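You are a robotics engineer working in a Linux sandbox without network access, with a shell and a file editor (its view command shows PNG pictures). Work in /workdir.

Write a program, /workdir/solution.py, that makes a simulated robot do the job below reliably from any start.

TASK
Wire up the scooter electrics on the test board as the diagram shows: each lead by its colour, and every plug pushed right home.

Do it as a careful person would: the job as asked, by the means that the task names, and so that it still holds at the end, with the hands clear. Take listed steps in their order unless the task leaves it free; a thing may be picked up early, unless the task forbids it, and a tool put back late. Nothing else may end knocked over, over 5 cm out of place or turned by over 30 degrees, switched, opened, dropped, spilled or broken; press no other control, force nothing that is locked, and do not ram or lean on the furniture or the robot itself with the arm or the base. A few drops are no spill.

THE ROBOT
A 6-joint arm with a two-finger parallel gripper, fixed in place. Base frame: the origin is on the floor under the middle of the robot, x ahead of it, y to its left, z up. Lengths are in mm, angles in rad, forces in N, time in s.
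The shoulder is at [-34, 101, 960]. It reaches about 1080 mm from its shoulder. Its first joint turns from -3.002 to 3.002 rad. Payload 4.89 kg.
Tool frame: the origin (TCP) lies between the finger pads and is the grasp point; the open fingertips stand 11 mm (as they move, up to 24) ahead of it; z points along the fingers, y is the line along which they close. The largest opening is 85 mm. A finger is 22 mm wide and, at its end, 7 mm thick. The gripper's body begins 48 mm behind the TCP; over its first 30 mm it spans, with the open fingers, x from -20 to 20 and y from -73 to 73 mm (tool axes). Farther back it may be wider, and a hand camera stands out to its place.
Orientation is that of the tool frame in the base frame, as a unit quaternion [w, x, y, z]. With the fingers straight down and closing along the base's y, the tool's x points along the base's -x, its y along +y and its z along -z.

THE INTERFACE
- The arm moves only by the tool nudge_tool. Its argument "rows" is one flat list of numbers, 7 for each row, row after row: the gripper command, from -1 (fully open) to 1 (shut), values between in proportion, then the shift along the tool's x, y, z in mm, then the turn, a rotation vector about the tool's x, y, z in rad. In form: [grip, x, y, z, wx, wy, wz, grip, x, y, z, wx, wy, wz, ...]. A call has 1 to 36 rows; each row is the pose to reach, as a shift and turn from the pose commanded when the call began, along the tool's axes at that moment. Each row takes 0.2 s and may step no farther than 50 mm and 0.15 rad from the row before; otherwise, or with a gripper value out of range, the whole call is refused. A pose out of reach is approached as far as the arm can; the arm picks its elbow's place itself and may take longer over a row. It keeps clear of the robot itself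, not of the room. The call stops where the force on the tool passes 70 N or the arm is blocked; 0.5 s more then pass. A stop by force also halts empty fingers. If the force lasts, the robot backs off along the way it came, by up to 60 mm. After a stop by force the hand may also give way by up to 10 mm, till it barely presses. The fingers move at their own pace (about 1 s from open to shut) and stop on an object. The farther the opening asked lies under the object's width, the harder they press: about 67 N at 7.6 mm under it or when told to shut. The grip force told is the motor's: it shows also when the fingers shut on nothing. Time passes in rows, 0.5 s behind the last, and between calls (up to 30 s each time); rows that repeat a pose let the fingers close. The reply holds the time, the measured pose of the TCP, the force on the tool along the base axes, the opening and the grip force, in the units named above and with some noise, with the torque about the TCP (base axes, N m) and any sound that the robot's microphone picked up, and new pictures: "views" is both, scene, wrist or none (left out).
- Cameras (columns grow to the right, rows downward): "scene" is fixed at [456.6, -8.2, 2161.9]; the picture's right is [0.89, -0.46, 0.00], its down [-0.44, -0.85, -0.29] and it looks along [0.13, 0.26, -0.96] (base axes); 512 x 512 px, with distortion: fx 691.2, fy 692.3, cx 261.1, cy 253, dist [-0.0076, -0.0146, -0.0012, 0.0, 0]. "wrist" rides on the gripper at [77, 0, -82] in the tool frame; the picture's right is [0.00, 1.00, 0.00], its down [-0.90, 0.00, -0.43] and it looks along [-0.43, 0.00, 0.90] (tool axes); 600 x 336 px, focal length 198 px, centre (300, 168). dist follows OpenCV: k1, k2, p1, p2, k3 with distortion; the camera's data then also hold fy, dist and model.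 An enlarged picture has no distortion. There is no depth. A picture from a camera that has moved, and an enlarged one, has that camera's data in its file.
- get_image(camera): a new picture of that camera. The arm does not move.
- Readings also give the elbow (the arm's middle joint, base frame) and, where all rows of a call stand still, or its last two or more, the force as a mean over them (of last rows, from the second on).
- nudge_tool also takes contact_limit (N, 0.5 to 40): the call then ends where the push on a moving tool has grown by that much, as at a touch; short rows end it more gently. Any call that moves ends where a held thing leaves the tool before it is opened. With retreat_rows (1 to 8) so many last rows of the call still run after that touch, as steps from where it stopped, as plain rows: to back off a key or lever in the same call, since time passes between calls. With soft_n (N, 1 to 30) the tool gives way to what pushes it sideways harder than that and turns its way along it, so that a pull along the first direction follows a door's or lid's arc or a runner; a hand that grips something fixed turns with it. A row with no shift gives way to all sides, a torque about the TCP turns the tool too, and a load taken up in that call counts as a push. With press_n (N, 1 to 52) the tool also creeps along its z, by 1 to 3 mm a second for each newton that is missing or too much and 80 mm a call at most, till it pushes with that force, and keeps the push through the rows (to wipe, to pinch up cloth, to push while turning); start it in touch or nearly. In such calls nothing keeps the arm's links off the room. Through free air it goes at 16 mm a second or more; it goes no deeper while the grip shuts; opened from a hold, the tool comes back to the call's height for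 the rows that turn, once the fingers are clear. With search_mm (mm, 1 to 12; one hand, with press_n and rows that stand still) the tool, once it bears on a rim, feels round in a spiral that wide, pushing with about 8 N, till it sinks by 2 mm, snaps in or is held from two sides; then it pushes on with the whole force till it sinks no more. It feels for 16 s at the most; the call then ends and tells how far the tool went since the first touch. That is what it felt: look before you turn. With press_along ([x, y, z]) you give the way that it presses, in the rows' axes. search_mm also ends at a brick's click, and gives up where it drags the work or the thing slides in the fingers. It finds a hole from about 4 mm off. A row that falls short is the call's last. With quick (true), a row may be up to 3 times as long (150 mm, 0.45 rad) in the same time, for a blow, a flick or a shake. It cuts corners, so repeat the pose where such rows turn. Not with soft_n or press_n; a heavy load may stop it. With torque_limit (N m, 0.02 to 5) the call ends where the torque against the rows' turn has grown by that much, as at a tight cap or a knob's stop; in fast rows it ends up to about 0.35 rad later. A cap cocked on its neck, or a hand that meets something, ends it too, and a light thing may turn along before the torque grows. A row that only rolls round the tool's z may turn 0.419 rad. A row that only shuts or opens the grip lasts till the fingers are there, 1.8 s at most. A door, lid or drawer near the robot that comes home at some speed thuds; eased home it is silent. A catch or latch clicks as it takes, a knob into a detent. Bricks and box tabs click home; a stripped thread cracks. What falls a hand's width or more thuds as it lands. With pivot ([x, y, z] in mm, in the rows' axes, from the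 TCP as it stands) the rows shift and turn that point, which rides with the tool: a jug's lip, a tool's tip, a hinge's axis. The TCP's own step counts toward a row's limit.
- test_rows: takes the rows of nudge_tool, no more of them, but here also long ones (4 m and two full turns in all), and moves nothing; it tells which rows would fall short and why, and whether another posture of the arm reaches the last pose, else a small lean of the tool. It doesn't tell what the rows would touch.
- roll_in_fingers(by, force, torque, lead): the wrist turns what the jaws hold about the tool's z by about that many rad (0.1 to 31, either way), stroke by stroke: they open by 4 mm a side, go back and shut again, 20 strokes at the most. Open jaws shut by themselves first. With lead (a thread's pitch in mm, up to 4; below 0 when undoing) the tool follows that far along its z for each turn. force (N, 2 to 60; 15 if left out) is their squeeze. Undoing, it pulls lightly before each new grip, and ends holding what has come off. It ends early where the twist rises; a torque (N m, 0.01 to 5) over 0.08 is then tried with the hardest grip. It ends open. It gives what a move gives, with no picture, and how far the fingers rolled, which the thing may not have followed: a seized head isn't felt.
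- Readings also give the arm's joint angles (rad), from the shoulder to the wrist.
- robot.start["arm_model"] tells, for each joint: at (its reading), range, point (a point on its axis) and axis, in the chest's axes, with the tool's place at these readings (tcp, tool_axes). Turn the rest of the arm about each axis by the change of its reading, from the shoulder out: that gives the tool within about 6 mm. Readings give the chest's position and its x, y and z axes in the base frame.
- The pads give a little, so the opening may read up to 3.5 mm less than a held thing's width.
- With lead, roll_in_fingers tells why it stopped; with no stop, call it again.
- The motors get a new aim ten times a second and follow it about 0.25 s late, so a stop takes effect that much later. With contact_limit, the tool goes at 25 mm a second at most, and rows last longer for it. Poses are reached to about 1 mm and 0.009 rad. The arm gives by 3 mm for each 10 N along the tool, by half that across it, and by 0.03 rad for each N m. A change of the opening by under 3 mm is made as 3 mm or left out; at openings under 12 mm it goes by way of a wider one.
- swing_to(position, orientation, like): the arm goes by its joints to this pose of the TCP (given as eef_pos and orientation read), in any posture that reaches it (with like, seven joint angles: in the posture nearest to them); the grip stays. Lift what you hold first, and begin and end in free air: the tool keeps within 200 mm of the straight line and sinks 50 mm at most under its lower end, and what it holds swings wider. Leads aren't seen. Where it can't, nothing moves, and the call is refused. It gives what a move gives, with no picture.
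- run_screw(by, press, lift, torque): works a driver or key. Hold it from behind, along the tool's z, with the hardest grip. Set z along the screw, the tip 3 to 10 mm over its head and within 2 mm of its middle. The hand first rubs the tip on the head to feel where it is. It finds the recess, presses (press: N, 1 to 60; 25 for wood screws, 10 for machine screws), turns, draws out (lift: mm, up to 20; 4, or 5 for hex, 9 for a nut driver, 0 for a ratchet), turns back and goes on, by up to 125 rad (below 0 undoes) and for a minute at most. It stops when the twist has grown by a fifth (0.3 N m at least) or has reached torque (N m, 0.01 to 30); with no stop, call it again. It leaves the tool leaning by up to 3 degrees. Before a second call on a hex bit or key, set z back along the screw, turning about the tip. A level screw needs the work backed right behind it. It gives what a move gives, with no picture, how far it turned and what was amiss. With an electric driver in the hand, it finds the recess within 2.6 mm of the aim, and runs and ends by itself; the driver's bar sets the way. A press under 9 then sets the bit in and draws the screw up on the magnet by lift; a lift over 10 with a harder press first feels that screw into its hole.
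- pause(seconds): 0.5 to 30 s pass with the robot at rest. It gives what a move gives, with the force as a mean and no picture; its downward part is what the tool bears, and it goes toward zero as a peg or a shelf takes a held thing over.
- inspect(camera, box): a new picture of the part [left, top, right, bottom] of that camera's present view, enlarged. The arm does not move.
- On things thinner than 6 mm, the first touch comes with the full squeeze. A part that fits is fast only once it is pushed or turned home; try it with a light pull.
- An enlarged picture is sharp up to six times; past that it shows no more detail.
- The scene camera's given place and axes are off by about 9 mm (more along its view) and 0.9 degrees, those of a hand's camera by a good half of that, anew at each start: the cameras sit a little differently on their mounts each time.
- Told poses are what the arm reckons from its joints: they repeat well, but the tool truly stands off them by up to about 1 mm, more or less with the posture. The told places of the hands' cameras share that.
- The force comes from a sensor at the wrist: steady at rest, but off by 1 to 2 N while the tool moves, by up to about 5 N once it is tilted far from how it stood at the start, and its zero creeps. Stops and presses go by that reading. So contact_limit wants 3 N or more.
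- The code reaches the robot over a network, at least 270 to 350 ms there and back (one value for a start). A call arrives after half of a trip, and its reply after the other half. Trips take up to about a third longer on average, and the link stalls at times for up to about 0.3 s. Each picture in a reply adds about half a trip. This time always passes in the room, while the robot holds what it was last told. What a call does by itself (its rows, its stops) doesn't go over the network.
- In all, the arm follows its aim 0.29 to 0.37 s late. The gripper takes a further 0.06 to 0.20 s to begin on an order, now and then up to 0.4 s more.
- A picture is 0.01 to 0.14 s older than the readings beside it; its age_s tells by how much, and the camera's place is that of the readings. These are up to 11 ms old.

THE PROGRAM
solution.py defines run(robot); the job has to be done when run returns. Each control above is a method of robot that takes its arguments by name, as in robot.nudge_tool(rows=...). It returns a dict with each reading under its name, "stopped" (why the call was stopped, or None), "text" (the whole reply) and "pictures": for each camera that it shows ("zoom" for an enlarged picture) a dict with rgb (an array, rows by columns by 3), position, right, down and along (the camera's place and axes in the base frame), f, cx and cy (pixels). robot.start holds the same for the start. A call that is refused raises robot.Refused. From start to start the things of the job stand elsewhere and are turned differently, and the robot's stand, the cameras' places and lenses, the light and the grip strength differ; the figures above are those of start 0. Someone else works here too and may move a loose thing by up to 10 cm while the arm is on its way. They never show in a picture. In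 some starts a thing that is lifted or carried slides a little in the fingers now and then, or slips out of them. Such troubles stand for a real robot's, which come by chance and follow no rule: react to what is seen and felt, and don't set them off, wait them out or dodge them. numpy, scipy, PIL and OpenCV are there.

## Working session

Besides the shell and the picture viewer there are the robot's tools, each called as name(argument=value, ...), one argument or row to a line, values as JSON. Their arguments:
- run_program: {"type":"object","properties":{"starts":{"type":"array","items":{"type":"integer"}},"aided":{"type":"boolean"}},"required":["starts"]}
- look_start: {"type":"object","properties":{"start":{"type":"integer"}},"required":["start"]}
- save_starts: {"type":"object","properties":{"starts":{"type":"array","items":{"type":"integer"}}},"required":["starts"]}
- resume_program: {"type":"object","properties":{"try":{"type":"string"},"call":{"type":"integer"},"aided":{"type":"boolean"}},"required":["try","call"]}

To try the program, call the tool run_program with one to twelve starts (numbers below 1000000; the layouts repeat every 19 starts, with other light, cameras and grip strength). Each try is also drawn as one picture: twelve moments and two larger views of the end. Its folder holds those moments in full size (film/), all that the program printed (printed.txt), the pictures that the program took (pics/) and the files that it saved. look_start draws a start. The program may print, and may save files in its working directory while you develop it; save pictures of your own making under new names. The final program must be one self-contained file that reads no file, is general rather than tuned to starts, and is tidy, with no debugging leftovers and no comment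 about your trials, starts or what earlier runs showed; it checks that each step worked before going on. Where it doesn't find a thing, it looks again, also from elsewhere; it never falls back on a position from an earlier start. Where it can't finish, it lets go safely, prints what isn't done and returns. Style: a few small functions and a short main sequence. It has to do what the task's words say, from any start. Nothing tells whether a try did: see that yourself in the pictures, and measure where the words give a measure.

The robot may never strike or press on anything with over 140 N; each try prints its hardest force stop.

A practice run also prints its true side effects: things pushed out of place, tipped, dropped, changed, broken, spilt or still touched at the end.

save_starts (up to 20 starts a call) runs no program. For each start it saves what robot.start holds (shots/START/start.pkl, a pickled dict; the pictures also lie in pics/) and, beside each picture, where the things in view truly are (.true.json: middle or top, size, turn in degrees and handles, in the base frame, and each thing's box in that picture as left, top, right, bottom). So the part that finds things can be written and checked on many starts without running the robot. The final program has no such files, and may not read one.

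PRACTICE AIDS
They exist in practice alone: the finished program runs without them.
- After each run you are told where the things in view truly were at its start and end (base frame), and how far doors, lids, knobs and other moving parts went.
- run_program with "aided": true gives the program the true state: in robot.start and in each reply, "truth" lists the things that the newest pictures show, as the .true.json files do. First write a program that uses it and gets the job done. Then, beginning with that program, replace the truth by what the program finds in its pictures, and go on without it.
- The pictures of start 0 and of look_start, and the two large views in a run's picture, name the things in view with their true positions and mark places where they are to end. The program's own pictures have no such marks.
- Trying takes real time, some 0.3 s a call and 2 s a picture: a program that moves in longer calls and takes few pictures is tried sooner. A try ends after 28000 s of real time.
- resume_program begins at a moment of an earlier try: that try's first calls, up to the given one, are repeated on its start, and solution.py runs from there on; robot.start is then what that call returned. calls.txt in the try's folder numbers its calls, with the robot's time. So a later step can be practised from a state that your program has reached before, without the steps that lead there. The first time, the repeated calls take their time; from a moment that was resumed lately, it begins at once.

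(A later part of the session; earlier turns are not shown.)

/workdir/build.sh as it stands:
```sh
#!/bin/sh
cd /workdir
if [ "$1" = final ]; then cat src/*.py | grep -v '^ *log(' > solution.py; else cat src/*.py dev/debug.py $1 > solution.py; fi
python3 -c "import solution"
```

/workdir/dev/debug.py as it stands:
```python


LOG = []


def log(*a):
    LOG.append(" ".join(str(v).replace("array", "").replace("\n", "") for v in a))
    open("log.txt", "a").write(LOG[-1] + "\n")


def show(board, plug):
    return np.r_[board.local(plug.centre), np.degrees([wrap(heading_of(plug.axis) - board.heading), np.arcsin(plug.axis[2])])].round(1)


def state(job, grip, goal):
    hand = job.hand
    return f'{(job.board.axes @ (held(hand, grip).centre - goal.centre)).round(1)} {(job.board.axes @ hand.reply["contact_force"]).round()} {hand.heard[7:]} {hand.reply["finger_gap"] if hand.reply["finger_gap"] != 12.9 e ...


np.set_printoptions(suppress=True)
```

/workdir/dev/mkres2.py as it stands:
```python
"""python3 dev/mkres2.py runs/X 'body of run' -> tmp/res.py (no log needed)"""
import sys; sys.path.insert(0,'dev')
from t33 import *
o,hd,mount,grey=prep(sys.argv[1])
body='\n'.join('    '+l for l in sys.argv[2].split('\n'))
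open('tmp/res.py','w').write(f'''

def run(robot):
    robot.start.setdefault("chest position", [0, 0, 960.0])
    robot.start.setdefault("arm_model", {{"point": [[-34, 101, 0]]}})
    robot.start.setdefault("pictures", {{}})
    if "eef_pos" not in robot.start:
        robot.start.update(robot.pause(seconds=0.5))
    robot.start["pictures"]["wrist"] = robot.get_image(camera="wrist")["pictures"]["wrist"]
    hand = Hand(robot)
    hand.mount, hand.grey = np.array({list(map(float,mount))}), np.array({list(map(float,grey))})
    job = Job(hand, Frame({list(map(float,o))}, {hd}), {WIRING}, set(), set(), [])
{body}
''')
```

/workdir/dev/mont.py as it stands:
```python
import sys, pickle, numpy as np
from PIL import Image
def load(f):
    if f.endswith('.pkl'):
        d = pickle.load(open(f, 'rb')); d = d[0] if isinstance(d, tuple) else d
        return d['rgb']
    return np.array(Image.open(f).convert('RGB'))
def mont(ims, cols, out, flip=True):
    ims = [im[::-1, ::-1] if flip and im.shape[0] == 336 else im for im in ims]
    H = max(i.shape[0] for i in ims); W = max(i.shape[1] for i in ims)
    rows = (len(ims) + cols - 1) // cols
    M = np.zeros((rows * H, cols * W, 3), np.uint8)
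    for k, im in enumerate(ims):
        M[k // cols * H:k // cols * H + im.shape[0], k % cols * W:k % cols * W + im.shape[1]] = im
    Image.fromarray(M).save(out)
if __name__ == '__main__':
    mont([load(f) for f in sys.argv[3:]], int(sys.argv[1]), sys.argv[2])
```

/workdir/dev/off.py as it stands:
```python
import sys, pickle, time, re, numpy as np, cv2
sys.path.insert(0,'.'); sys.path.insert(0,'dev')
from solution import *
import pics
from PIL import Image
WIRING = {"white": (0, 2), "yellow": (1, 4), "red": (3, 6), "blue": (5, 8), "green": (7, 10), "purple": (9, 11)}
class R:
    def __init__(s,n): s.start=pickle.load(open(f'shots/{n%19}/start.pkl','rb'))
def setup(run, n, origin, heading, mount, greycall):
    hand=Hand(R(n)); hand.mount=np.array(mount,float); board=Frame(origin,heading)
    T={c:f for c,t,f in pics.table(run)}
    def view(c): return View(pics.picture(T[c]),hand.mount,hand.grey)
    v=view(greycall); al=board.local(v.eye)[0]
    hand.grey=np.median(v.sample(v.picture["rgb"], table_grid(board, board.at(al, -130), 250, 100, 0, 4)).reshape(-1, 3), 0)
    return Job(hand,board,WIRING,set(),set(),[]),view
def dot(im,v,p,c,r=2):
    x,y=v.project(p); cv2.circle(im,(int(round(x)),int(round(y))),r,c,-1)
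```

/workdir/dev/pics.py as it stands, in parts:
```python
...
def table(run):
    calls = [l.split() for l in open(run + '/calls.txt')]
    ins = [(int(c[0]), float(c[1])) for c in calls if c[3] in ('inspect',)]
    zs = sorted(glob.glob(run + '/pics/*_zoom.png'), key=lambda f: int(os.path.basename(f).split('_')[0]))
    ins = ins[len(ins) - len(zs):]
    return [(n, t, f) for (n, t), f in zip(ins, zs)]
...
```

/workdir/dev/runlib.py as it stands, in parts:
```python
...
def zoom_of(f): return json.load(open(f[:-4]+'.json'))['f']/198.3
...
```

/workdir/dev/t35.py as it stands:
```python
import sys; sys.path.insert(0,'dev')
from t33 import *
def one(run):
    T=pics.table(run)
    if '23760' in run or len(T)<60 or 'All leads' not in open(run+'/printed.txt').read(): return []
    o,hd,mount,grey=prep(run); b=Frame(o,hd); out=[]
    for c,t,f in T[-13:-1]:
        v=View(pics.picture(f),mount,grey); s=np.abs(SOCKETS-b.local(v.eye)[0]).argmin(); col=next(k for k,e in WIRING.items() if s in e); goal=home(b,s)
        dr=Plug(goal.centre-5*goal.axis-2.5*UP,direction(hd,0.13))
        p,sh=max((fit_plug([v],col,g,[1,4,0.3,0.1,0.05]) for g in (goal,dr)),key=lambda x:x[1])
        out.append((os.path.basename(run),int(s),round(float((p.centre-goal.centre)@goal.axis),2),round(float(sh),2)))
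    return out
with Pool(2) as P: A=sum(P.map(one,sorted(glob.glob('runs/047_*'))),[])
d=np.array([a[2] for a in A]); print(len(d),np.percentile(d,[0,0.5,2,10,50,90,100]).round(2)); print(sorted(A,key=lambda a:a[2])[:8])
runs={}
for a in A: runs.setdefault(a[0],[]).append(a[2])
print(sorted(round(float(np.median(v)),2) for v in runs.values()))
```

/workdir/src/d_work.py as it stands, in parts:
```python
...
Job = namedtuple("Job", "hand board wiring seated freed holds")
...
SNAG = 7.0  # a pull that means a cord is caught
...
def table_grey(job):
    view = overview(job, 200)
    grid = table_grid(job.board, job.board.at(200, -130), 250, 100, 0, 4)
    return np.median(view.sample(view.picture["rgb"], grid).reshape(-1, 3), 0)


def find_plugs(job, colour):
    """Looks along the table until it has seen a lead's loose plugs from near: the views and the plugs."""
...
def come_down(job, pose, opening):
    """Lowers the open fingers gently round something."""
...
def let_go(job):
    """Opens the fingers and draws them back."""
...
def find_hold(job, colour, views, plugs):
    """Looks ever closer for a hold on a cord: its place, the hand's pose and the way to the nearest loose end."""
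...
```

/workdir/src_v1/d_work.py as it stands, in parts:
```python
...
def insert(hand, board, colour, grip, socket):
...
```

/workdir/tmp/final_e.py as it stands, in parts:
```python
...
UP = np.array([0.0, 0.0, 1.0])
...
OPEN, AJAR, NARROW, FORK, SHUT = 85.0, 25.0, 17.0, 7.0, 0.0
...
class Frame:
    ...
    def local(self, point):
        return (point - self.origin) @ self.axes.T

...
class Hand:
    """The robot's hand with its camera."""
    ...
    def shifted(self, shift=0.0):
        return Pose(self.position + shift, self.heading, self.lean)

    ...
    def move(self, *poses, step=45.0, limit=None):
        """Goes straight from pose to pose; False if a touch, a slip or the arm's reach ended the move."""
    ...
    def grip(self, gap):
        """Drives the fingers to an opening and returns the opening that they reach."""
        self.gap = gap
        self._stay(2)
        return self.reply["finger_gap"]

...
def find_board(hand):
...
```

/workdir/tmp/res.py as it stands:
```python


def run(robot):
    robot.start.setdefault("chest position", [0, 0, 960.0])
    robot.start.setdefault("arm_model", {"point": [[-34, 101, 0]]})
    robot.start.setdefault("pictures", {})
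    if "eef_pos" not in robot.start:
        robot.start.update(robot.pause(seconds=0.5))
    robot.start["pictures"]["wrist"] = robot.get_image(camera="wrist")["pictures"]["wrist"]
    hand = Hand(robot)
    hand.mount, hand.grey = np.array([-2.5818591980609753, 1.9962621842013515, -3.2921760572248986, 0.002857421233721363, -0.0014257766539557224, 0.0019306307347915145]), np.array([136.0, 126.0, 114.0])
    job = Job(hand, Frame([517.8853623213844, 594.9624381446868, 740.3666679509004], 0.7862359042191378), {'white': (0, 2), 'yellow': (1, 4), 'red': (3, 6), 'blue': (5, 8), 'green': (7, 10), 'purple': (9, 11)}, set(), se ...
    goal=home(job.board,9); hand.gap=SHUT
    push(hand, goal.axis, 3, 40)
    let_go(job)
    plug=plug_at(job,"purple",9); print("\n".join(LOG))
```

run_program(
  starts=[669220,453839,757631,326125,356205,933276,383210,721335,338232,897846,533340,312689],
)

```text
start 669220: the program ran to its end; ended at 666 s after 311 calls; force stops 0; side effects: none; picture: runs/048_start669220/film.png
truly, at the start (base frame, mm): yellow lead middle [446.0, 381.0, 743.0]; yellow plug middle [423.0, 477.0, 746.0], turned -8.0 degrees; yellow plug middle [494.0, 467.0, 746.0], turned -8.0 degrees; red lead middle [540.0, 371.0, 743.0]; red plug middle [577.0, 463.0, 746.0], turned -43.0 degrees; red plug middle [629.0, 414.0, 746.0], turned -43.0 degrees; white lead middle [623.0, 234.0, 743.0]; white plug middle [652.0, 329.0, 746.0], turned -38.0 degrees; white plug middle [708.0, 285.0, 746.0], turned -38.0 degrees; purple lead middle [703.0, 142.0, 743.0]; purple plug middle [746.0, 230.0, 746.0], turned -47.0 degrees; purple plug middle [795.0, 177.0, 746.0], turned -47.0 degrees; blue lead middle [796.0, 68.0, 743.0]; blue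 plug middle [827.0, 161.0, 746.0], turned -39.0 degrees; blue plug middle [883.0, 116.0, 746.0], turned -39.0 degrees; green lead middle [910.0, -40.0, 743.0]
truly, at the end (base frame, mm): yellow lead middle [591.0, 395.0, 767.0]; yellow plug middle [575.0, 518.0, 782.0], turned -45.0 degrees; yellow plug middle [712.0, 380.0, 782.0], turned -45.0 degrees; red lead middle [690.0, 293.0, 765.0]; red plug middle [677.0, 415.0, 782.0], turned -45.0 degrees; red plug middle [812.0, 281.0, 782.0], turned -45.0 degrees; white lead middle [499.0, 473.0, 766.0]; white plug middle [508.0, 585.0, 782.0], turned -45.0 degrees; white plug middle [610.0, 483.0, 782.0], turned -45.0 degrees; purple lead middle [914.0, 60.0, 766.0]; purple plug middle [918.0, 175.0, 782.0], turned -45.0 degrees; purple plug middle [1027.0, 65.0, 782.0], turned -44.0 degrees; blue lead middle [760.0, 223.0, 767.0]; blue plug middle [748.0, 345.0, 782.0], turned -45.0 degrees; blue plug middle [882.0, 211.0, 782.0], turned -45.0 degrees; green lead middle [853.0, 126.0, 768.0]
All leads are plugged in.

start 453839: the program ran to its end; ended at 677 s after 322 calls; force stops 0; side effects: none; picture: runs/048_start453839/film.png
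truly, at the start (base frame, mm): yellow lead middle [289.0, 332.0, 742.0]; yellow plug middle [353.0, 407.0, 746.0], turned -62.0 degrees; yellow plug middle [387.0, 344.0, 746.0], turned -62.0 degrees; red lead middle [471.0, 266.0, 743.0]; red plug middle [488.0, 364.0, 746.0], turned -32.0 degrees; red plug middle [550.0, 326.0, 746.0], turned -32.0 degrees; white lead middle [536.0, 211.0, 743.0]; white plug middle [604.0, 282.0, 746.0], turned -65.0 degrees; white plug middle [634.0, 217.0, 746.0], turned -65.0 degrees; purple lead middle [617.0, 130.0, 743.0]; purple plug middle [686.0, 200.0, 746.0], turned -66.0 degrees; purple plug middle [715.0, 134.0, 746.0], turned -66.0 degrees; blue lead middle [671.0, -5.0, 743.0]; blue plug middle [751.0, 53.0, 746.0], turned -75.0 degrees; blue plug middle [769.0, -17.0, 746.0], turned -75.0 degrees; green lead middle [791.0, -133.0, 743.0]
truly, at the end (base frame, mm): yellow lead middle [555.0, 288.0, 767.0]; yellow plug middle [539.0, 412.0, 782.0], turned -45.0 degrees; yellow plug middle [677.0, 274.0, 782.0], turned -45.0 degrees; red lead middle [655.0, 187.0, 765.0]; red plug middle [642.0, 310.0, 782.0], turned -45.0 degrees; red plug middle [776.0, 175.0, 782.0], turned -46.0 degrees; white lead middle [464.0, 368.0, 765.0]; white plug middle [472.0, 479.0, 782.0], turned -45.0 degrees; white plug middle [575.0, 377.0, 782.0], turned -45.0 degrees; purple lead middle [878.0, -44.0, 765.0]; purple plug middle [882.0, 69.0, 782.0], turned -45.0 degrees; purple plug middle [992.0, -41.0, 782.0], turned -44.0 degrees; blue lead middle [725.0, 117.0, 767.0]; blue plug middle [713.0, 239.0, 782.0], turned -44.0 degrees; blue plug middle [847.0, 105.0, 782.0], turned -45.0 degrees; green lead middle [818.0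, 21.0, 766.0]
All leads are plugged in.

start 757631: the program ran to its end; ended at 644 s after 306 calls; force stops 0; side effects: none; picture: runs/048_start757631/film.png
truly, at the start (base frame, mm): yellow lead middle [285.0, 536.0, 743.0]; yellow plug middle [332.0, 623.0, 746.0], turned -50.0 degrees; yellow plug middle [378.0, 568.0, 746.0], turned -50.0 degrees; red lead middle [364.0, 319.0, 742.0]; red plug middle [416.0, 403.0, 746.0], turned -54.0 degrees; red plug middle [459.0, 345.0, 746.0], turned -54.0 degrees; white lead middle [473.0, 368.0, 743.0]; white plug middle [522.0, 453.0, 746.0], turned -51.0 degrees; white plug middle [567.0, 397.0, 746.0], turned -51.0 degrees; purple lead middle [543.0, 214.0, 743.0]; purple plug middle [559.0, 311.0, 746.0], turned -31.0 degrees; purple plug middle [621.0, 274.0, 746.0], turned -31.0 degrees; blue lead middle [514.0, 158.0, 743.0]; blue plug middle [556.0, 248.0, 747.0], turned -45.0 degrees; blue plug middle [605.0, 195.0, 746.0], turned -46.0 degrees; green lead middle [688.0, 142.0, 743.0]
truly, at the end (base frame, mm): yellow lead middle [449.0, 465.0, 768.0]; yellow plug middle [433.0, 589.0, 782.0], turned -45.0 degrees; yellow plug middle [571.0, 451.0, 782.0], turned -45.0 degrees; red lead middle [548.0, 365.0, 764.0]; red plug middle [536.0, 486.0, 782.0], turned -45.0 degrees; red plug middle [670.0, 352.0, 782.0], turned -46.0 degrees; white lead middle [358.0, 544.0, 765.0]; white plug middle [366.0, 656.0, 781.0], turned -45.0 degrees; white plug middle [468.0, 554.0, 782.0], turned -45.0 degrees; purple lead middle [772.0, 132.0, 766.0]; purple plug middle [776.0, 246.0, 782.0], turned -45.0 degrees; purple plug middle [886.0, 136.0, 782.0], turned -45.0 degrees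; blue lead middle [619.0, 294.0, 766.0]; blue plug middle [607.0, 415.0, 782.0], turned -44.0 degrees; blue plug middle [741.0, 281.0, 782.0], turned -45.0 degrees; green lead middle [713.0, 197.0, 766.0]
All leads are plugged in.

start 326125: the program ran to its end; ended at 697 s after 313 calls; force stops 0; side effects: none; picture: runs/048_start326125/film.png
truly, at the start (base frame, mm): yellow lead middle [359.0, 606.0, 743.0]; yellow plug middle [399.0, 696.0, 746.0], turned -45.0 degrees; yellow plug middle [450.0, 645.0, 746.0], turned -45.0 degrees; red lead middle [510.0, 311.0, 741.0]; red plug middle [510.0, 410.0, 746.0], turned -22.0 degrees; red plug middle [577.0, 384.0, 747.0], turned -22.0 degrees; white lead middle [593.0, 367.0, 743.0]; white plug middle [604.0, 465.0, 746.0], turned -28.0 degrees; white plug middle [668.0, 431.0, 746.0], turned -28.0 degrees; purple lead middle [671.0, 306.0, 743.0]; purple plug middle [734.0, 382.0, 746.0], turned -61.0 degrees; purple plug middle [769.0, 319.0, 746.0], turned -61.0 degrees; blue lead middle [762.0, 169.0, 743.0]; blue plug middle [804.0, 255.0, 746.0], turned -44.0 degrees; blue plug middle [856.0, 204.0, 746.0], turned -44.0 degrees; green lead middle [741.0, 76.0, 741.0]
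truly, at the end (base frame, mm): yellow lead middle [555.0, 501.0, 767.0]; yellow plug middle [539.0, 624.0, 782.0], turned -45.0 degrees; yellow plug middle [677.0, 486.0, 782.0], turned -45.0 degrees; red lead middle [655.0, 400.0, 765.0]; red plug middle [642.0, 522.0, 782.0], turned -45.0 degrees; red plug middle [776.0, 388.0, 782.0], turned -45.0 degrees; white lead middle [464.0, 580.0, 765.0]; white plug middle [472.0, 692.0, 782.0], turned -46.0 degrees; white plug middle [575.0, 589.0, 782.0], turned -45.0 degrees; purple lead middle [878.0, 168.0, 765.0]; purple plug middle [882.0, 281.0, 782.0], turned -45.0 degrees; purple plug middle [992.0, 172.0, 782.0], turned -45.0 degrees; blue lead middle [724.0, 331.0, 767.0]; blue plug middle [713.0, 451.0, 782.0], turned -45.0 degrees; blue plug middle [847.0, 317.0, 782.0], turned -45.0 degrees; green lead middle [818.0, 233.0, 766.0]
All leads are plugged in.

start 356205: the program ran to its end; ended at 679 s after 306 calls; force stops 0; side effects: none; picture: runs/048_start356205/film.png
truly, at the start (base frame, mm): yellow lead middle [323.0, 438.0, 743.0]; yellow plug middle [329.0, 537.0, 746.0], turned -25.0 degrees; yellow plug middle [395.0, 507.0, 746.0], turned -25.0 degrees; red lead middle [443.0, 404.0, 743.0]; red plug middle [482.0, 495.0, 746.0], turned -45.0 degrees; red plug middle [533.0, 444.0, 746.0], turned -45.0 degrees; white lead middle [516.0, 294.0, 743.0]; white plug middle [556.0, 384.0, 746.0], turned -46.0 degrees; white plug middle [607.0, 332.0, 746.0], turned -46.0 degrees; purple lead middle [591.0, 187.0, 743.0]; purple plug middle [638.0, 274.0, 746.0], turned -50.0 degrees; purple plug middle [685.0, 219.0, 746.0], turned -50.0 degrees; blue lead middle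 [673.0, 94.0, 743.0]; blue plug middle [710.0, 186.0, 746.0], turned -43.0 degrees; blue plug middle [762.0, 137.0, 746.0], turned -43.0 degrees; green lead middle [741.0, -24.0, 743.0]
truly, at the end (base frame, mm): yellow lead middle [484.0, 430.0, 767.0]; yellow plug middle [469.0, 554.0, 782.0], turned -45.0 degrees; yellow plug middle [606.0, 416.0, 782.0], turned -45.0 degrees; red lead middle [584.0, 329.0, 765.0]; red plug middle [571.0, 451.0, 782.0], turned -45.0 degrees; red plug middle [705.0, 317.0, 782.0], turned -45.0 degrees; white lead middle [393.0, 509.0, 765.0]; white plug middle [401.0, 621.0, 782.0], turned -45.0 degrees; white plug middle [504.0, 518.0, 782.0], turned -45.0 degrees; purple lead middle [807.0, 97.0, 765.0]; purple plug middle [812.0, 211.0, 782.0], turned -45.0 degrees; purple plug middle [921.0, 101.0, 781.0], turned -44.0 degrees; blue lead middle [654.0, 259.0, 767.0]; blue plug middle [642.0, 380.0, 782.0], turned -45.0 degrees; blue plug middle [776.0, 246.0, 782.0], turned -45.0 degrees; green lead middle [747.0, 162.0, 768.0]
All leads are plugged in.

start 933276: the program ran to its end; ended at 861 s after 385 calls; force stops 0; side effects: none; picture: runs/048_start933276/film.png
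truly, at the start (base frame, mm): yellow lead middle [295.0, 447.0, 743.0]; yellow plug middle [340.0, 534.0, 746.0], turned -48.0 degrees; yellow plug middle [388.0, 481.0, 746.0], turned -48.0 degrees; red lead middle [371.0, 279.0, 743.0]; red plug middle [384.0, 377.0, 746.0], turned -29.0 degrees; red plug middle [447.0, 341.0, 746.0], turned -29.0 degrees; white lead middle [478.0, 175.0, 743.0]; white plug middle [524.0, 262.0, 746.0], turned -49.0 degrees; white plug middle [571.0, 208.0, 746.0], turned -49.0 degrees; purple lead middle [606.0, 149.0, 743.0]; purple plug middle [648.0, 238.0, 746.0], turned -47.0 degrees; purple plug middle [698.0, 186.0, 746.0], turned -47.0 degrees; blue lead middle [696.0, -7.0, 743.0]; blue plug middle [707.0, 91.0, 746.0], turned -28.0 degrees; blue plug middle [771.0, 57.0, 746.0], turned -28.0 degrees; green lead middle [776.0, -67.0, 743.0]
truly, at the end (base frame, mm): yellow lead middle [485.0, 359.0, 766.0]; yellow plug middle [468.0, 483.0, 781.0], turned -45.0 degrees; yellow plug middle [606.0, 345.0, 782.0], turned -45.0 degrees; red lead middle [584.0, 258.0, 764.0]; red plug middle [571.0, 380.0, 782.0], turned -45.0 degrees; red plug middle [705.0, 246.0, 782.0], turned -45.0 degrees; white lead middle [392.0, 440.0, 766.0]; white plug middle [401.0, 550.0, 782.0], turned -45.0 degrees; white plug middle [504.0, 448.0, 782.0], turned -45.0 degrees; purple lead middle [807.0, 26.0, 765.0]; purple plug middle [812.0, 140.0, 782.0], turned -45.0 degrees; purple plug middle [921.0, 30.0, 782.0], turned -45.0 degrees; blue lead middle [654.0, 188.0, 766.0]; blue plug middle [642.0, 310.0, 782.0], turned -45.0 degrees; blue plug middle [776.0, 175.0, 782.0], turned -45.0 degrees; green lead middle [747.0, 91.0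, 765.0]
Setback with the white lead: the fingers shut to 0.4 mm.
Setback with the white lead: the fingers shut to 0.4 mm.
Setback with the white lead: the fingers shut to 0.4 mm.
Setback with the white lead: the fingers shut to 0.4 mm.
Setback with the white lead: it slipped out of the fingers.
Setback with the white lead: the cord's middle is not free.
All leads are plugged in.

start 383210: the program ran to its end; ended at 666 s after 310 calls; force stops 0; side effects: none; picture: runs/048_start383210/film.png
truly, at the start (base frame, mm): yellow lead middle [323.0, 419.0, 741.0]; yellow plug middle [348.0, 515.0, 746.0], turned -36.0 degrees; yellow plug middle [406.0, 472.0, 746.0], turned -36.0 degrees; red lead middle [448.0, 415.0, 743.0]; red plug middle [512.0, 491.0, 746.0], turned -62.0 degrees; red plug middle [546.0, 427.0, 746.0], turned -62.0 degrees; white lead middle [608.0, 300.0, 743.0]; white plug middle [630.0, 397.0, 746.0], turned -34.0 degrees; white plug middle [689.0, 356.0, 746.0], turned -34.0 degrees; purple lead middle [663.0, 209.0, 743.0]; purple plug middle [723.0, 286.0, 746.0], turned -59.0 degrees; purple plug middle [760.0, 225.0, 746.0], turned -59.0 degrees; blue lead middle [721.0, 54.0, 743.0]; blue plug middle [740.0, 151.0, 746.0], turned -32.0 degrees; blue plug middle [801.0, 112.0, 746.0], turned -32.0 degrees; green lead middle [841.0, -11.0, 743.0]
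truly, at the end (base frame, mm): yellow lead middle [555.0, 430.0, 766.0]; yellow plug middle [539.0, 554.0, 782.0], turned -45.0 degrees; yellow plug middle [677.0, 416.0, 782.0], turned -45.0 degrees; red lead middle [655.0, 329.0, 764.0]; red plug middle [642.0, 451.0, 781.0], turned -45.0 degrees; red plug middle [776.0, 317.0, 782.0], turned -45.0 degrees; white lead middle [463.0, 509.0, 764.0]; white plug middle [472.0, 621.0, 782.0], turned -45.0 degrees; white plug middle [574.0, 518.0, 781.0], turned -45.0 degrees; purple lead middle [878.0, 97.0, 766.0]; purple plug middle [882.0, 211.0, 782.0], turned -45.0 degrees; purple plug middle [992.0, 101.0, 782.0], turned -45.0 degrees; blue lead middle [725.0, 259.0, 767.0]; blue plug middle [713.0, 380.0, 782.0], turned -44.0 degrees; blue plug middle [847.0, 246.0, 782.0], turned -45.0 degrees; green lead middle [818.0, 162.0, 766.0]
All leads are plugged in.

start 721335: the program ran to its end; ended at 789 s after 354 calls; force stops 0; side effects: none; picture: runs/048_start721335/film.png
truly, at the start (base frame, mm): yellow lead middle [345.0, 398.0, 741.0]; yellow plug middle [383.0, 488.0, 746.0], turned -44.0 degrees; yellow plug middle [434.0, 438.0, 746.0], turned -44.0 degrees; red lead middle [425.0, 445.0, 743.0]; red plug middle [462.0, 541.0, 746.0], turned -62.0 degrees; red plug middle [496.0, 478.0, 746.0], turned -62.0 degrees; white lead middle [492.0, 375.0, 743.0]; white plug middle [566.0, 440.0, 746.0], turned -70.0 degrees; white plug middle [591.0, 372.0, 746.0], turned -70.0 degrees; purple lead middle [630.0, 226.0, 744.0]; purple plug middle [662.0, 320.0, 746.0], turned -40.0 degrees; purple plug middle [717.0, 274.0, 747.0], turned -40.0 degrees; blue lead middle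 [682.0, 181.0, 743.0]; blue plug middle [754.0, 249.0, 746.0], turned -67.0 degrees; blue plug middle [781.0, 182.0, 746.0], turned -68.0 degrees; green lead middle [853.0, -8.0, 743.0]
truly, at the end (base frame, mm): yellow lead middle [519.0, 466.0, 767.0]; yellow plug middle [504.0, 589.0, 782.0], turned -45.0 degrees; yellow plug middle [642.0, 451.0, 781.0], turned -45.0 degrees; red lead middle [628.0, 363.0, 761.0]; red plug middle [607.0, 486.0, 782.0], turned -45.0 degrees; red plug middle [741.0, 352.0, 782.0], turned -45.0 degrees; white lead middle [428.0, 545.0, 766.0]; white plug middle [437.0, 656.0, 782.0], turned -45.0 degrees; white plug middle [539.0, 553.0, 782.0], turned -45.0 degrees; purple lead middle [843.0, 132.0, 766.0]; purple plug middle [847.0, 246.0, 782.0], turned -45.0 degrees; purple plug middle [957.0, 136.0, 782.0], turned -44.0 degrees; blue lead middle [690.0, 294.0, 765.0]; blue plug middle [677.0, 415.0, 782.0], turned -45.0 degrees; blue plug middle [811.0, 281.0, 782.0], turned -45.0 degrees; green lead middle [783.0, 197.0, 765.0]
Setback with the yellow lead: the fingers met something on their way down.
All leads are plugged in.

start 338232: the program ran to its end; ended at 699 s after 327 calls; force stops 0; side effects: none; picture: runs/048_start338232/film.png
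truly, at the start (base frame, mm): yellow lead middle [328.0, 513.0, 743.0]; yellow plug middle [369.0, 603.0, 746.0], turned -46.0 degrees; yellow plug middle [418.0, 550.0, 747.0], turned -45.0 degrees; red lead middle [418.0, 527.0, 743.0]; red plug middle [499.0, 583.0, 746.0], turned -77.0 degrees; red plug middle [516.0, 513.0, 746.0], turned -77.0 degrees; white lead middle [544.0, 363.0, 743.0]; white plug middle [575.0, 457.0, 746.0], turned -39.0 degrees; white plug middle [630.0, 411.0, 746.0], turned -39.0 degrees; purple lead middle [660.0, 314.0, 743.0]; purple plug middle [730.0, 383.0, 746.0], turned -67.0 degrees; purple plug middle [758.0, 317.0, 746.0], turned -67.0 degrees; blue lead middle [714.0, 119.0, 742.0]; blue plug middle [687.0, 213.0, 747.0], turned 2.0 degrees; blue plug middle [721.0, 206.0, 747.0], turned 17.0 degrees; green lead middle [801.0, 96.0, 743.0]
truly, at the end (base frame, mm): yellow lead middle [556.0, 501.0, 765.0]; yellow plug middle [539.0, 624.0, 782.0], turned -45.0 degrees; yellow plug middle [677.0, 486.0, 781.0], turned -45.0 degrees; red lead middle [655.0, 401.0, 762.0]; red plug middle [642.0, 522.0, 781.0], turned -45.0 degrees; red plug middle [776.0, 388.0, 782.0], turned -45.0 degrees; white lead middle [464.0, 580.0, 765.0]; white plug middle [472.0, 691.0, 782.0], turned -45.0 degrees; white plug middle [575.0, 589.0, 782.0], turned -45.0 degrees; purple lead middle [878.0, 167.0, 766.0]; purple plug middle [882.0, 281.0, 782.0], turned -45.0 degrees; purple plug middle [992.0, 172.0, 782.0], turned -44.0 degrees; blue lead middle [725.0, 330.0, 765.0]; blue plug middle [713.0, 451.0, 782.0], turned -44.0 degrees; blue plug middle [847.0, 317.0, 781.0], turned -45.0 degrees; green lead middle [819.0, 233.0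, 766.0]
All leads are plugged in.

start 897846: the program ran to its end; ended at 666 s after 314 calls; force stops 0; side effects: none; picture: runs/048_start897846/film.png
truly, at the start (base frame, mm): yellow lead middle [347.0, 301.0, 743.0]; yellow plug middle [406.0, 380.0, 746.0], turned -58.0 degrees; yellow plug middle [444.0, 319.0, 746.0], turned -58.0 degrees; red lead middle [513.0, 255.0, 743.0]; red plug middle [533.0, 352.0, 746.0], turned -33.0 degrees; red plug middle [593.0, 313.0, 746.0], turned -33.0 degrees; white lead middle [571.0, 175.0, 743.0]; white plug middle [631.0, 253.0, 746.0], turned -59.0 degrees; white plug middle [669.0, 192.0, 746.0], turned -59.0 degrees; purple lead middle [686.0, 51.0, 743.0]; purple plug middle [708.0, 146.0, 746.0], turned -35.0 degrees; purple plug middle [768.0, 105.0, 746.0], turned -35.0 degrees; blue lead middle [782.0, -51.0, 743.0]; blue plug middle [808.0, 44.0, 746.0], turned -36.0 degrees; blue plug middle [866.0, 1.0, 746.0], turned -36.0 degrees; green lead middle [866.0, -129.0, 743.0]
truly, at the end (base frame, mm): yellow lead middle [555.0, 288.0, 766.0]; yellow plug middle [539.0, 412.0, 781.0], turned -45.0 degrees; yellow plug middle [677.0, 274.0, 782.0], turned -45.0 degrees; red lead middle [655.0, 188.0, 765.0]; red plug middle [642.0, 310.0, 782.0], turned -45.0 degrees; red plug middle [776.0, 175.0, 782.0], turned -45.0 degrees; white lead middle [464.0, 368.0, 764.0]; white plug middle [472.0, 479.0, 781.0], turned -46.0 degrees; white plug middle [575.0, 377.0, 782.0], turned -45.0 degrees; purple lead middle [878.0, -45.0, 767.0]; purple plug middle [882.0, 69.0, 782.0], turned -44.0 degrees; purple plug middle [992.0, -40.0, 782.0], turned -45.0 degrees; blue lead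 middle [725.0, 118.0, 767.0]; blue plug middle [713.0, 239.0, 782.0], turned -45.0 degrees; blue plug middle [847.0, 105.0, 782.0], turned -45.0 degrees; green lead middle [818.0, 20.0, 766.0]
All leads are plugged in.

start 533340: the program ran to its end; ended at 686 s after 314 calls; force stops 0; side effects: none; picture: runs/048_start533340/film.png
truly, at the start (base frame, mm): yellow lead middle [157.0, 441.0, 743.0]; yellow plug middle [176.0, 538.0, 746.0], turned -33.0 degrees; yellow plug middle [236.0, 499.0, 746.0], turned -33.0 degrees; red lead middle [284.0, 274.0, 743.0]; red plug middle [352.0, 346.0, 746.0], turned -65.0 degrees; red plug middle [382.0, 281.0, 746.0], turned -65.0 degrees; white lead middle [378.0, 305.0, 743.0]; white plug middle [423.0, 394.0, 746.0], turned -48.0 degrees; white plug middle [471.0, 340.0, 746.0], turned -48.0 degrees; purple lead middle [488.0, 187.0, 743.0]; purple plug middle [501.0, 284.0, 746.0], turned -29.0 degrees; purple plug middle [564.0, 249.0, 746.0], turned -29.0 degrees; blue lead middle [497.0, 94.0, 743.0]; blue plug middle [575.0, 153.0, 746.0], turned -74.0 degrees; blue plug middle [595.0, 84.0, 746.0], turned -74.0 degrees; green lead middle [726.0, -84.0, 743.0]
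truly, at the end (base frame, mm): yellow lead middle [378.0, 395.0, 767.0]; yellow plug middle [362.0, 518.0, 782.0], turned -45.0 degrees; yellow plug middle [500.0, 380.0, 782.0], turned -45.0 degrees; red lead middle [478.0, 294.0, 765.0]; red plug middle [465.0, 416.0, 782.0], turned -45.0 degrees; red plug middle [599.0, 281.0, 782.0], turned -45.0 degrees; white lead middle [287.0, 473.0, 764.0]; white plug middle [295.0, 585.0, 781.0], turned -46.0 degrees; white plug middle [398.0, 483.0, 781.0], turned -45.0 degrees; purple lead middle [701.0, 62.0, 765.0]; purple plug middle [705.0, 175.0, 782.0], turned -45.0 degrees; purple plug middle [815.0, 66.0, 782.0], turned -45.0 degrees; blue lead middle [548.0, 224.0, 767.0]; blue plug middle [536.0, 345.0, 782.0], turned -45.0 degrees; blue plug middle [670.0, 211.0, 782.0], turned -45.0 degrees; green lead middle [642.0, 126.0, 766.0]
All leads are plugged in.

start 312689: the program ran to its end; ended at 692 s after 311 calls; force stops 0; side effects: none; picture: runs/048_start312689/film.png
truly, at the start (base frame, mm): yellow lead middle [285.0, 536.0, 743.0]; yellow plug middle [332.0, 623.0, 746.0], turned -50.0 degrees; yellow plug middle [378.0, 568.0, 746.0], turned -50.0 degrees; red lead middle [364.0, 319.0, 742.0]; red plug middle [416.0, 403.0, 746.0], turned -54.0 degrees; red plug middle [459.0, 345.0, 746.0], turned -54.0 degrees; white lead middle [473.0, 368.0, 743.0]; white plug middle [522.0, 453.0, 746.0], turned -51.0 degrees; white plug middle [567.0, 397.0, 746.0], turned -51.0 degrees; purple lead middle [543.0, 214.0, 743.0]; purple plug middle [559.0, 311.0, 746.0], turned -31.0 degrees; purple plug middle [621.0, 274.0, 746.0], turned -31.0 degrees; blue lead middle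 [514.0, 158.0, 743.0]; blue plug middle [556.0, 248.0, 747.0], turned -45.0 degrees; blue plug middle [605.0, 195.0, 746.0], turned -46.0 degrees; green lead middle [688.0, 142.0, 743.0]
truly, at the end (base frame, mm): yellow lead middle [449.0, 465.0, 767.0]; yellow plug middle [433.0, 589.0, 782.0], turned -45.0 degrees; yellow plug middle [571.0, 451.0, 782.0], turned -46.0 degrees; red lead middle [549.0, 365.0, 765.0]; red plug middle [536.0, 486.0, 782.0], turned -45.0 degrees; red plug middle [670.0, 352.0, 782.0], turned -45.0 degrees; white lead middle [358.0, 544.0, 765.0]; white plug middle [366.0, 656.0, 782.0], turned -45.0 degrees; white plug middle [468.0, 554.0, 782.0], turned -45.0 degrees; purple lead middle [772.0, 132.0, 766.0]; purple plug middle [776.0, 246.0, 782.0], turned -45.0 degrees; purple plug middle [886.0, 136.0, 782.0], turned -45.0 degrees; blue lead middle [619.0, 295.0, 767.0]; blue plug middle [607.0, 416.0, 782.0], turned -45.0 degrees; blue plug middle [741.0, 281.0, 782.0], turned -45.0 degrees; green lead middle [712.0, 197.0, 766.0]
All leads are plugged in.
```

```bash
cd /workdir && sed -i "s#047_#048_#" dev/t35.py && python3 dev/t35.py && python3 - <<'E'
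import sys; sys.path.insert(0,'dev')
import pics
from runlib import zoom_of
T=pics.table('runs/048_start933276')
print([(c,round(zoom_of(f),1)) for c,t,f in T if c>215])
E
```

```text
144 [-0.55 -0.38 -0.28 -0.08  0.31  0.64  0.84]
[('048_start933276', 10, -0.55, 0.68), ('048_start356205', 10, -0.31, 0.71), ('048_start669220', 11, -0.31, 1.0), ('048_start356205', 2, -0.27, 1.0), ('048_start897846', 0, -0.24, 1.0), ('048_start757631', 0, -0.23, 1.0), ('048_start757631', 2, -0.23, 1.0), ('048_start533340', 10, -0.2, 0.79)]
[0.03, 0.08, 0.09, 0.22, 0.3, 0.36, 0.39, 0.41, 0.41, 0.48, 0.55, 0.64]
[(216, 2.5), (218, 2.8), (223, 3.8), (231, 1.5), (233, 1.5), (235, 1.5), (237, 2.5), (239, 2.5), (246, 1.5), (248, 1.5), (250, 1.5), (252, 2.5), (254, 2.5), (261, 1.5), (263, 1.5), (265, 1.5), (267, 2.5), (269, 2.5), (276, 1.5), (278, 1.5), (280, 1.5), (282, 2.5), (284, 2.5), (291, 1.5), (293, 1.5), (295, 1.5), (297, 2.5), (299, 2.5), (307, 1.5), (309, 2.5), (311, 2.5), (313, 1.5), (315, 2.5), (317, 2.8), (327, 1.5), (329, 2.5), (331, 2.8), (336, 3.8), (344, 1.5), (346, 2.5), (348, 2.8), (353, 3.8), (361, 4.0), (363, 4.0), (365, 4.0), (367, 4.0), (369, 4.0), (371, 4.0), (373, 4.0), (375, 4.0), (377, 4.0), (379, 4.0), (381, 4.0), (383, 4.0), (385, 1.5)]
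```

```bash
cd /workdir && S=0.7 python3 dev/pics.py runs/048_start933276 3 tmp/m.png 231 233 235 237 239 254 284 297 299 307 311 313
```

```text
12
```

View /workdir/tmp/m.png

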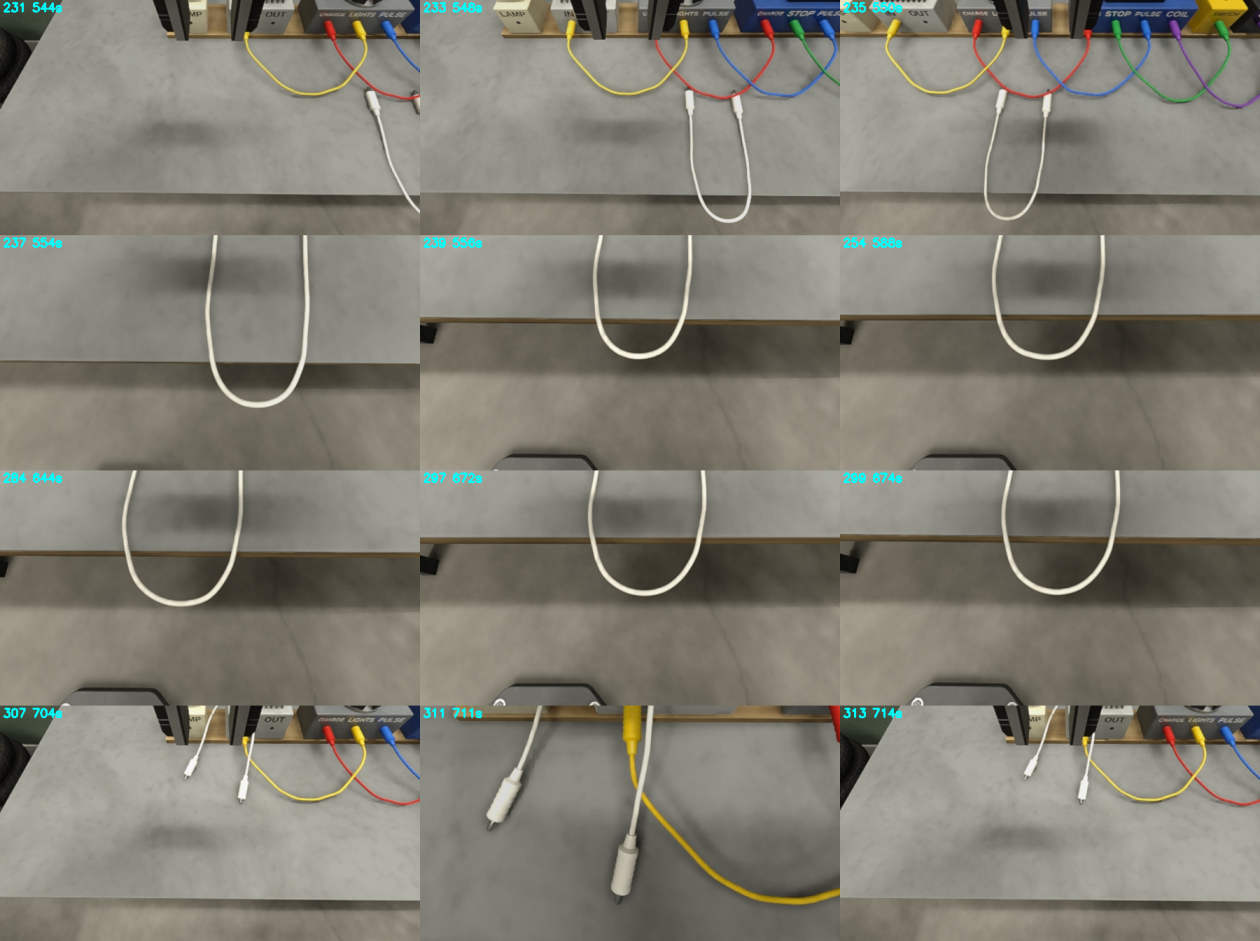

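```bash
cd /workdir && sed -n 239,247p runs/048_start933276/calls.txt; sed -n 299,308p runs/048_start933276/calls.txt; python3 dev/mkres2.py runs/048_start933276 'hand.gap=SHUT
print("held?", [robot.pause(seconds=0.5)["finger_gap"] for _ in range(6)], hand.reply["gripper_force"], job.board.local(hand.position).round(1))
hand.move(hand.shifted(30*UP), step=10); print(hand.reply["finger_gap"], hand.reply["contact_force"])
hand.look(hand.position+hand.axes[:,2]*20, 2.5)
hand.move(hand.shifted(-30*UP), step=10)
hand.grip(NARROW); hand.move(hand.shifted(80*UP), step=20)
hand.grip(SHUT)
print("empty", [robot.pause(seconds=0.5)["finger_gap"] for _ in range(6)], hand.reply["gripper_force"])' && ./build.sh tmp/res.py; grep -h -A3 "tow" runs/03[0-5]*/log.txt | head -0; ls runs/048_start933276
```

```text
239 556.0 s inspect
240 560.3 s nudge_tool
241 563.3 s nudge_tool
242 565.5 s nudge_tool
243 567.3 s nudge_tool
244 570.2 s nudge_tool
245 574.0 s nudge_tool
246 574.3 s inspect
247 576.8 s nudge_tool
299 673.8 s inspect
300 678.1 s nudge_tool
301 681.1 s nudge_tool
302 683.3 s nudge_tool
303 694.2 s nudge_tool
304 697.6 s nudge_tool
305 699.6 s nudge_tool
306 703.4 s nudge_tool
307 703.8 s inspect
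308 707.7 s nudge_tool
calls.txt
film
film.png
pics
printed.txt
solution.py
```

resume_program(
  try="048_start933276",
  call=242,
)

```text
start 933276: the program ran to its end; ended at 593 s after 19 calls; force stops 0; side effects: none; picture: runs/049_start933276/film.png
truly, at the start (base frame, mm): yellow lead middle [295.0, 447.0, 743.0]; yellow plug middle [340.0, 534.0, 746.0], turned -48.0 degrees; yellow plug middle [388.0, 481.0, 746.0], turned -48.0 degrees; red lead middle [371.0, 279.0, 743.0]; red plug middle [384.0, 377.0, 746.0], turned -29.0 degrees; red plug middle [447.0, 341.0, 746.0], turned -29.0 degrees; white lead middle [478.0, 175.0, 743.0]; white plug middle [524.0, 262.0, 746.0], turned -49.0 degrees; white plug middle [571.0, 208.0, 746.0], turned -49.0 degrees; purple lead middle [606.0, 149.0, 743.0]; purple plug middle [648.0, 238.0, 746.0], turned -47.0 degrees; purple plug middle [698.0, 186.0, 746.0], turned -47.0 degrees; blue lead middle [696.0, -7.0, 743.0]; blue plug middle [707.0, 91.0, 746.0], turned -28.0 degrees; blue plug middle [771.0, 57.0, 746.0], turned -28.0 degrees; green lead middle [776.0, -67.0, 743.0]
truly, at the end (base frame, mm): yellow lead middle [484.0, 359.0, 767.0]; yellow plug middle [468.0, 483.0, 781.0], turned -45.0 degrees; yellow plug middle [606.0, 345.0, 782.0], turned -45.0 degrees; red lead middle [584.0, 258.0, 766.0]; red plug middle [571.0, 380.0, 782.0], turned -45.0 degrees; red plug middle [705.0, 246.0, 782.0], turned -45.0 degrees; white lead middle [472.0, 171.0, 743.0]; white plug middle [517.0, 259.0, 747.0], turned -54.0 degrees; white plug middle [566.0, 201.0, 747.0], turned -44.0 degrees; purple lead middle [807.0, 26.0, 765.0]; purple plug middle [812.0,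 140.0, 782.0], turned -45.0 degrees; purple plug middle [921.0, 30.0, 782.0], turned -45.0 degrees; blue lead middle [654.0, 188.0, 767.0]; blue plug middle [642.0, 310.0, 782.0], turned -45.0 degrees; blue plug middle [776.0, 175.0, 782.0], turned -45.0 degrees; green lead middle [747.0, 91.0, 765.0]
held? [0.4, 0.4, 0.4, 0.4, 0.4, 0.4] 65.1 [ 310.8 -282.9   10. ]
0.4 [0.3, 0.2, -0.5]
empty [0.0, 0.0, 0.0, 0.0, 0.0, 0.0] 48.1
```

```bash
cd /workdir && cat > tmp/gap.py <<'E'


def run(robot):
    hand = Hand(robot)
    job = Job(hand, find_board(hand), {'white': (0, 2), 'yellow': (1, 4), 'red': (3, 6), 'blue': (5, 8), 'green': (7, 10), 'purple': (9, 11)}, set(), set(), [])
    hand.grey = table_grey(job)
    r = lambda: (hand.reply["finger_gap"], hand.reply["gripper_force"])
    hand.grip(SHUT); out = ["empty", r()]
    hand.move(hand.shifted(20 * UP)); out += [r()]
    hand.grip(AJAR)
    for colour in ("red", "blue"):
        try:
            views, plugs = find_plugs(job, colour)
            point, pose, ahead = find_hold(job, colour, views, plugs)
            come_down(job, pose, NARROW)
            hand.grip(SHUT); out += [colour, round(job.board.local(point)[1]), r()]
            hand.move(hand.shifted(100 * UP), step=20, limit=SNAG); out += [r()]
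            hand.move(pose, step=20, limit=SNAG)
        except Failed as e:
            out += [str(e)]
        let_go(job)
    print(*out)
E
./build.sh tmp/gap.py; python3 - <<'E'
import sys; sys.path.insert(0,'/workdir/dev')
import os; os.chdir('/workdir')
import pics
from runlib import zoom_of
for run in ('runs/047_start163337','runs/036_start789108'):
    T=pics.table(run)
    print(run,[(c,round(zoom_of(f),1)) for c,t,f in T if 215<c<300])
E
```

```text
runs/047_start163337 [(218, 3.8), (227, 1.5), (229, 2.5), (231, 2.8), (236, 3.8), (245, 1.5), (247, 1.5), (249, 2.5), (251, 2.5), (259, 1.5), (261, 2.5), (263, 1.5), (265, 2.5), (267, 2.5), (277, 1.5), (279, 2.5), (281, 2.8), (286, 3.8), (296, 1.5), (298, 2.5)]
runs/036_start789108 [(217, 2.5), (219, 2.8), (224, 3.8), (232, 1.5), (234, 1.5), (236, 2.5), (238, 2.5), (246, 1.5), (248, 2.5), (250, 2.8), (260, 1.5), (262, 2.5), (264, 2.5), (274, 1.5), (276, 1.5), (278, 1.5), (280, 1.5), (282, 1.5), (284, 4.0), (286, 4.0), (288, 2.5), (290, 2.8), (295, 3.8)]
```

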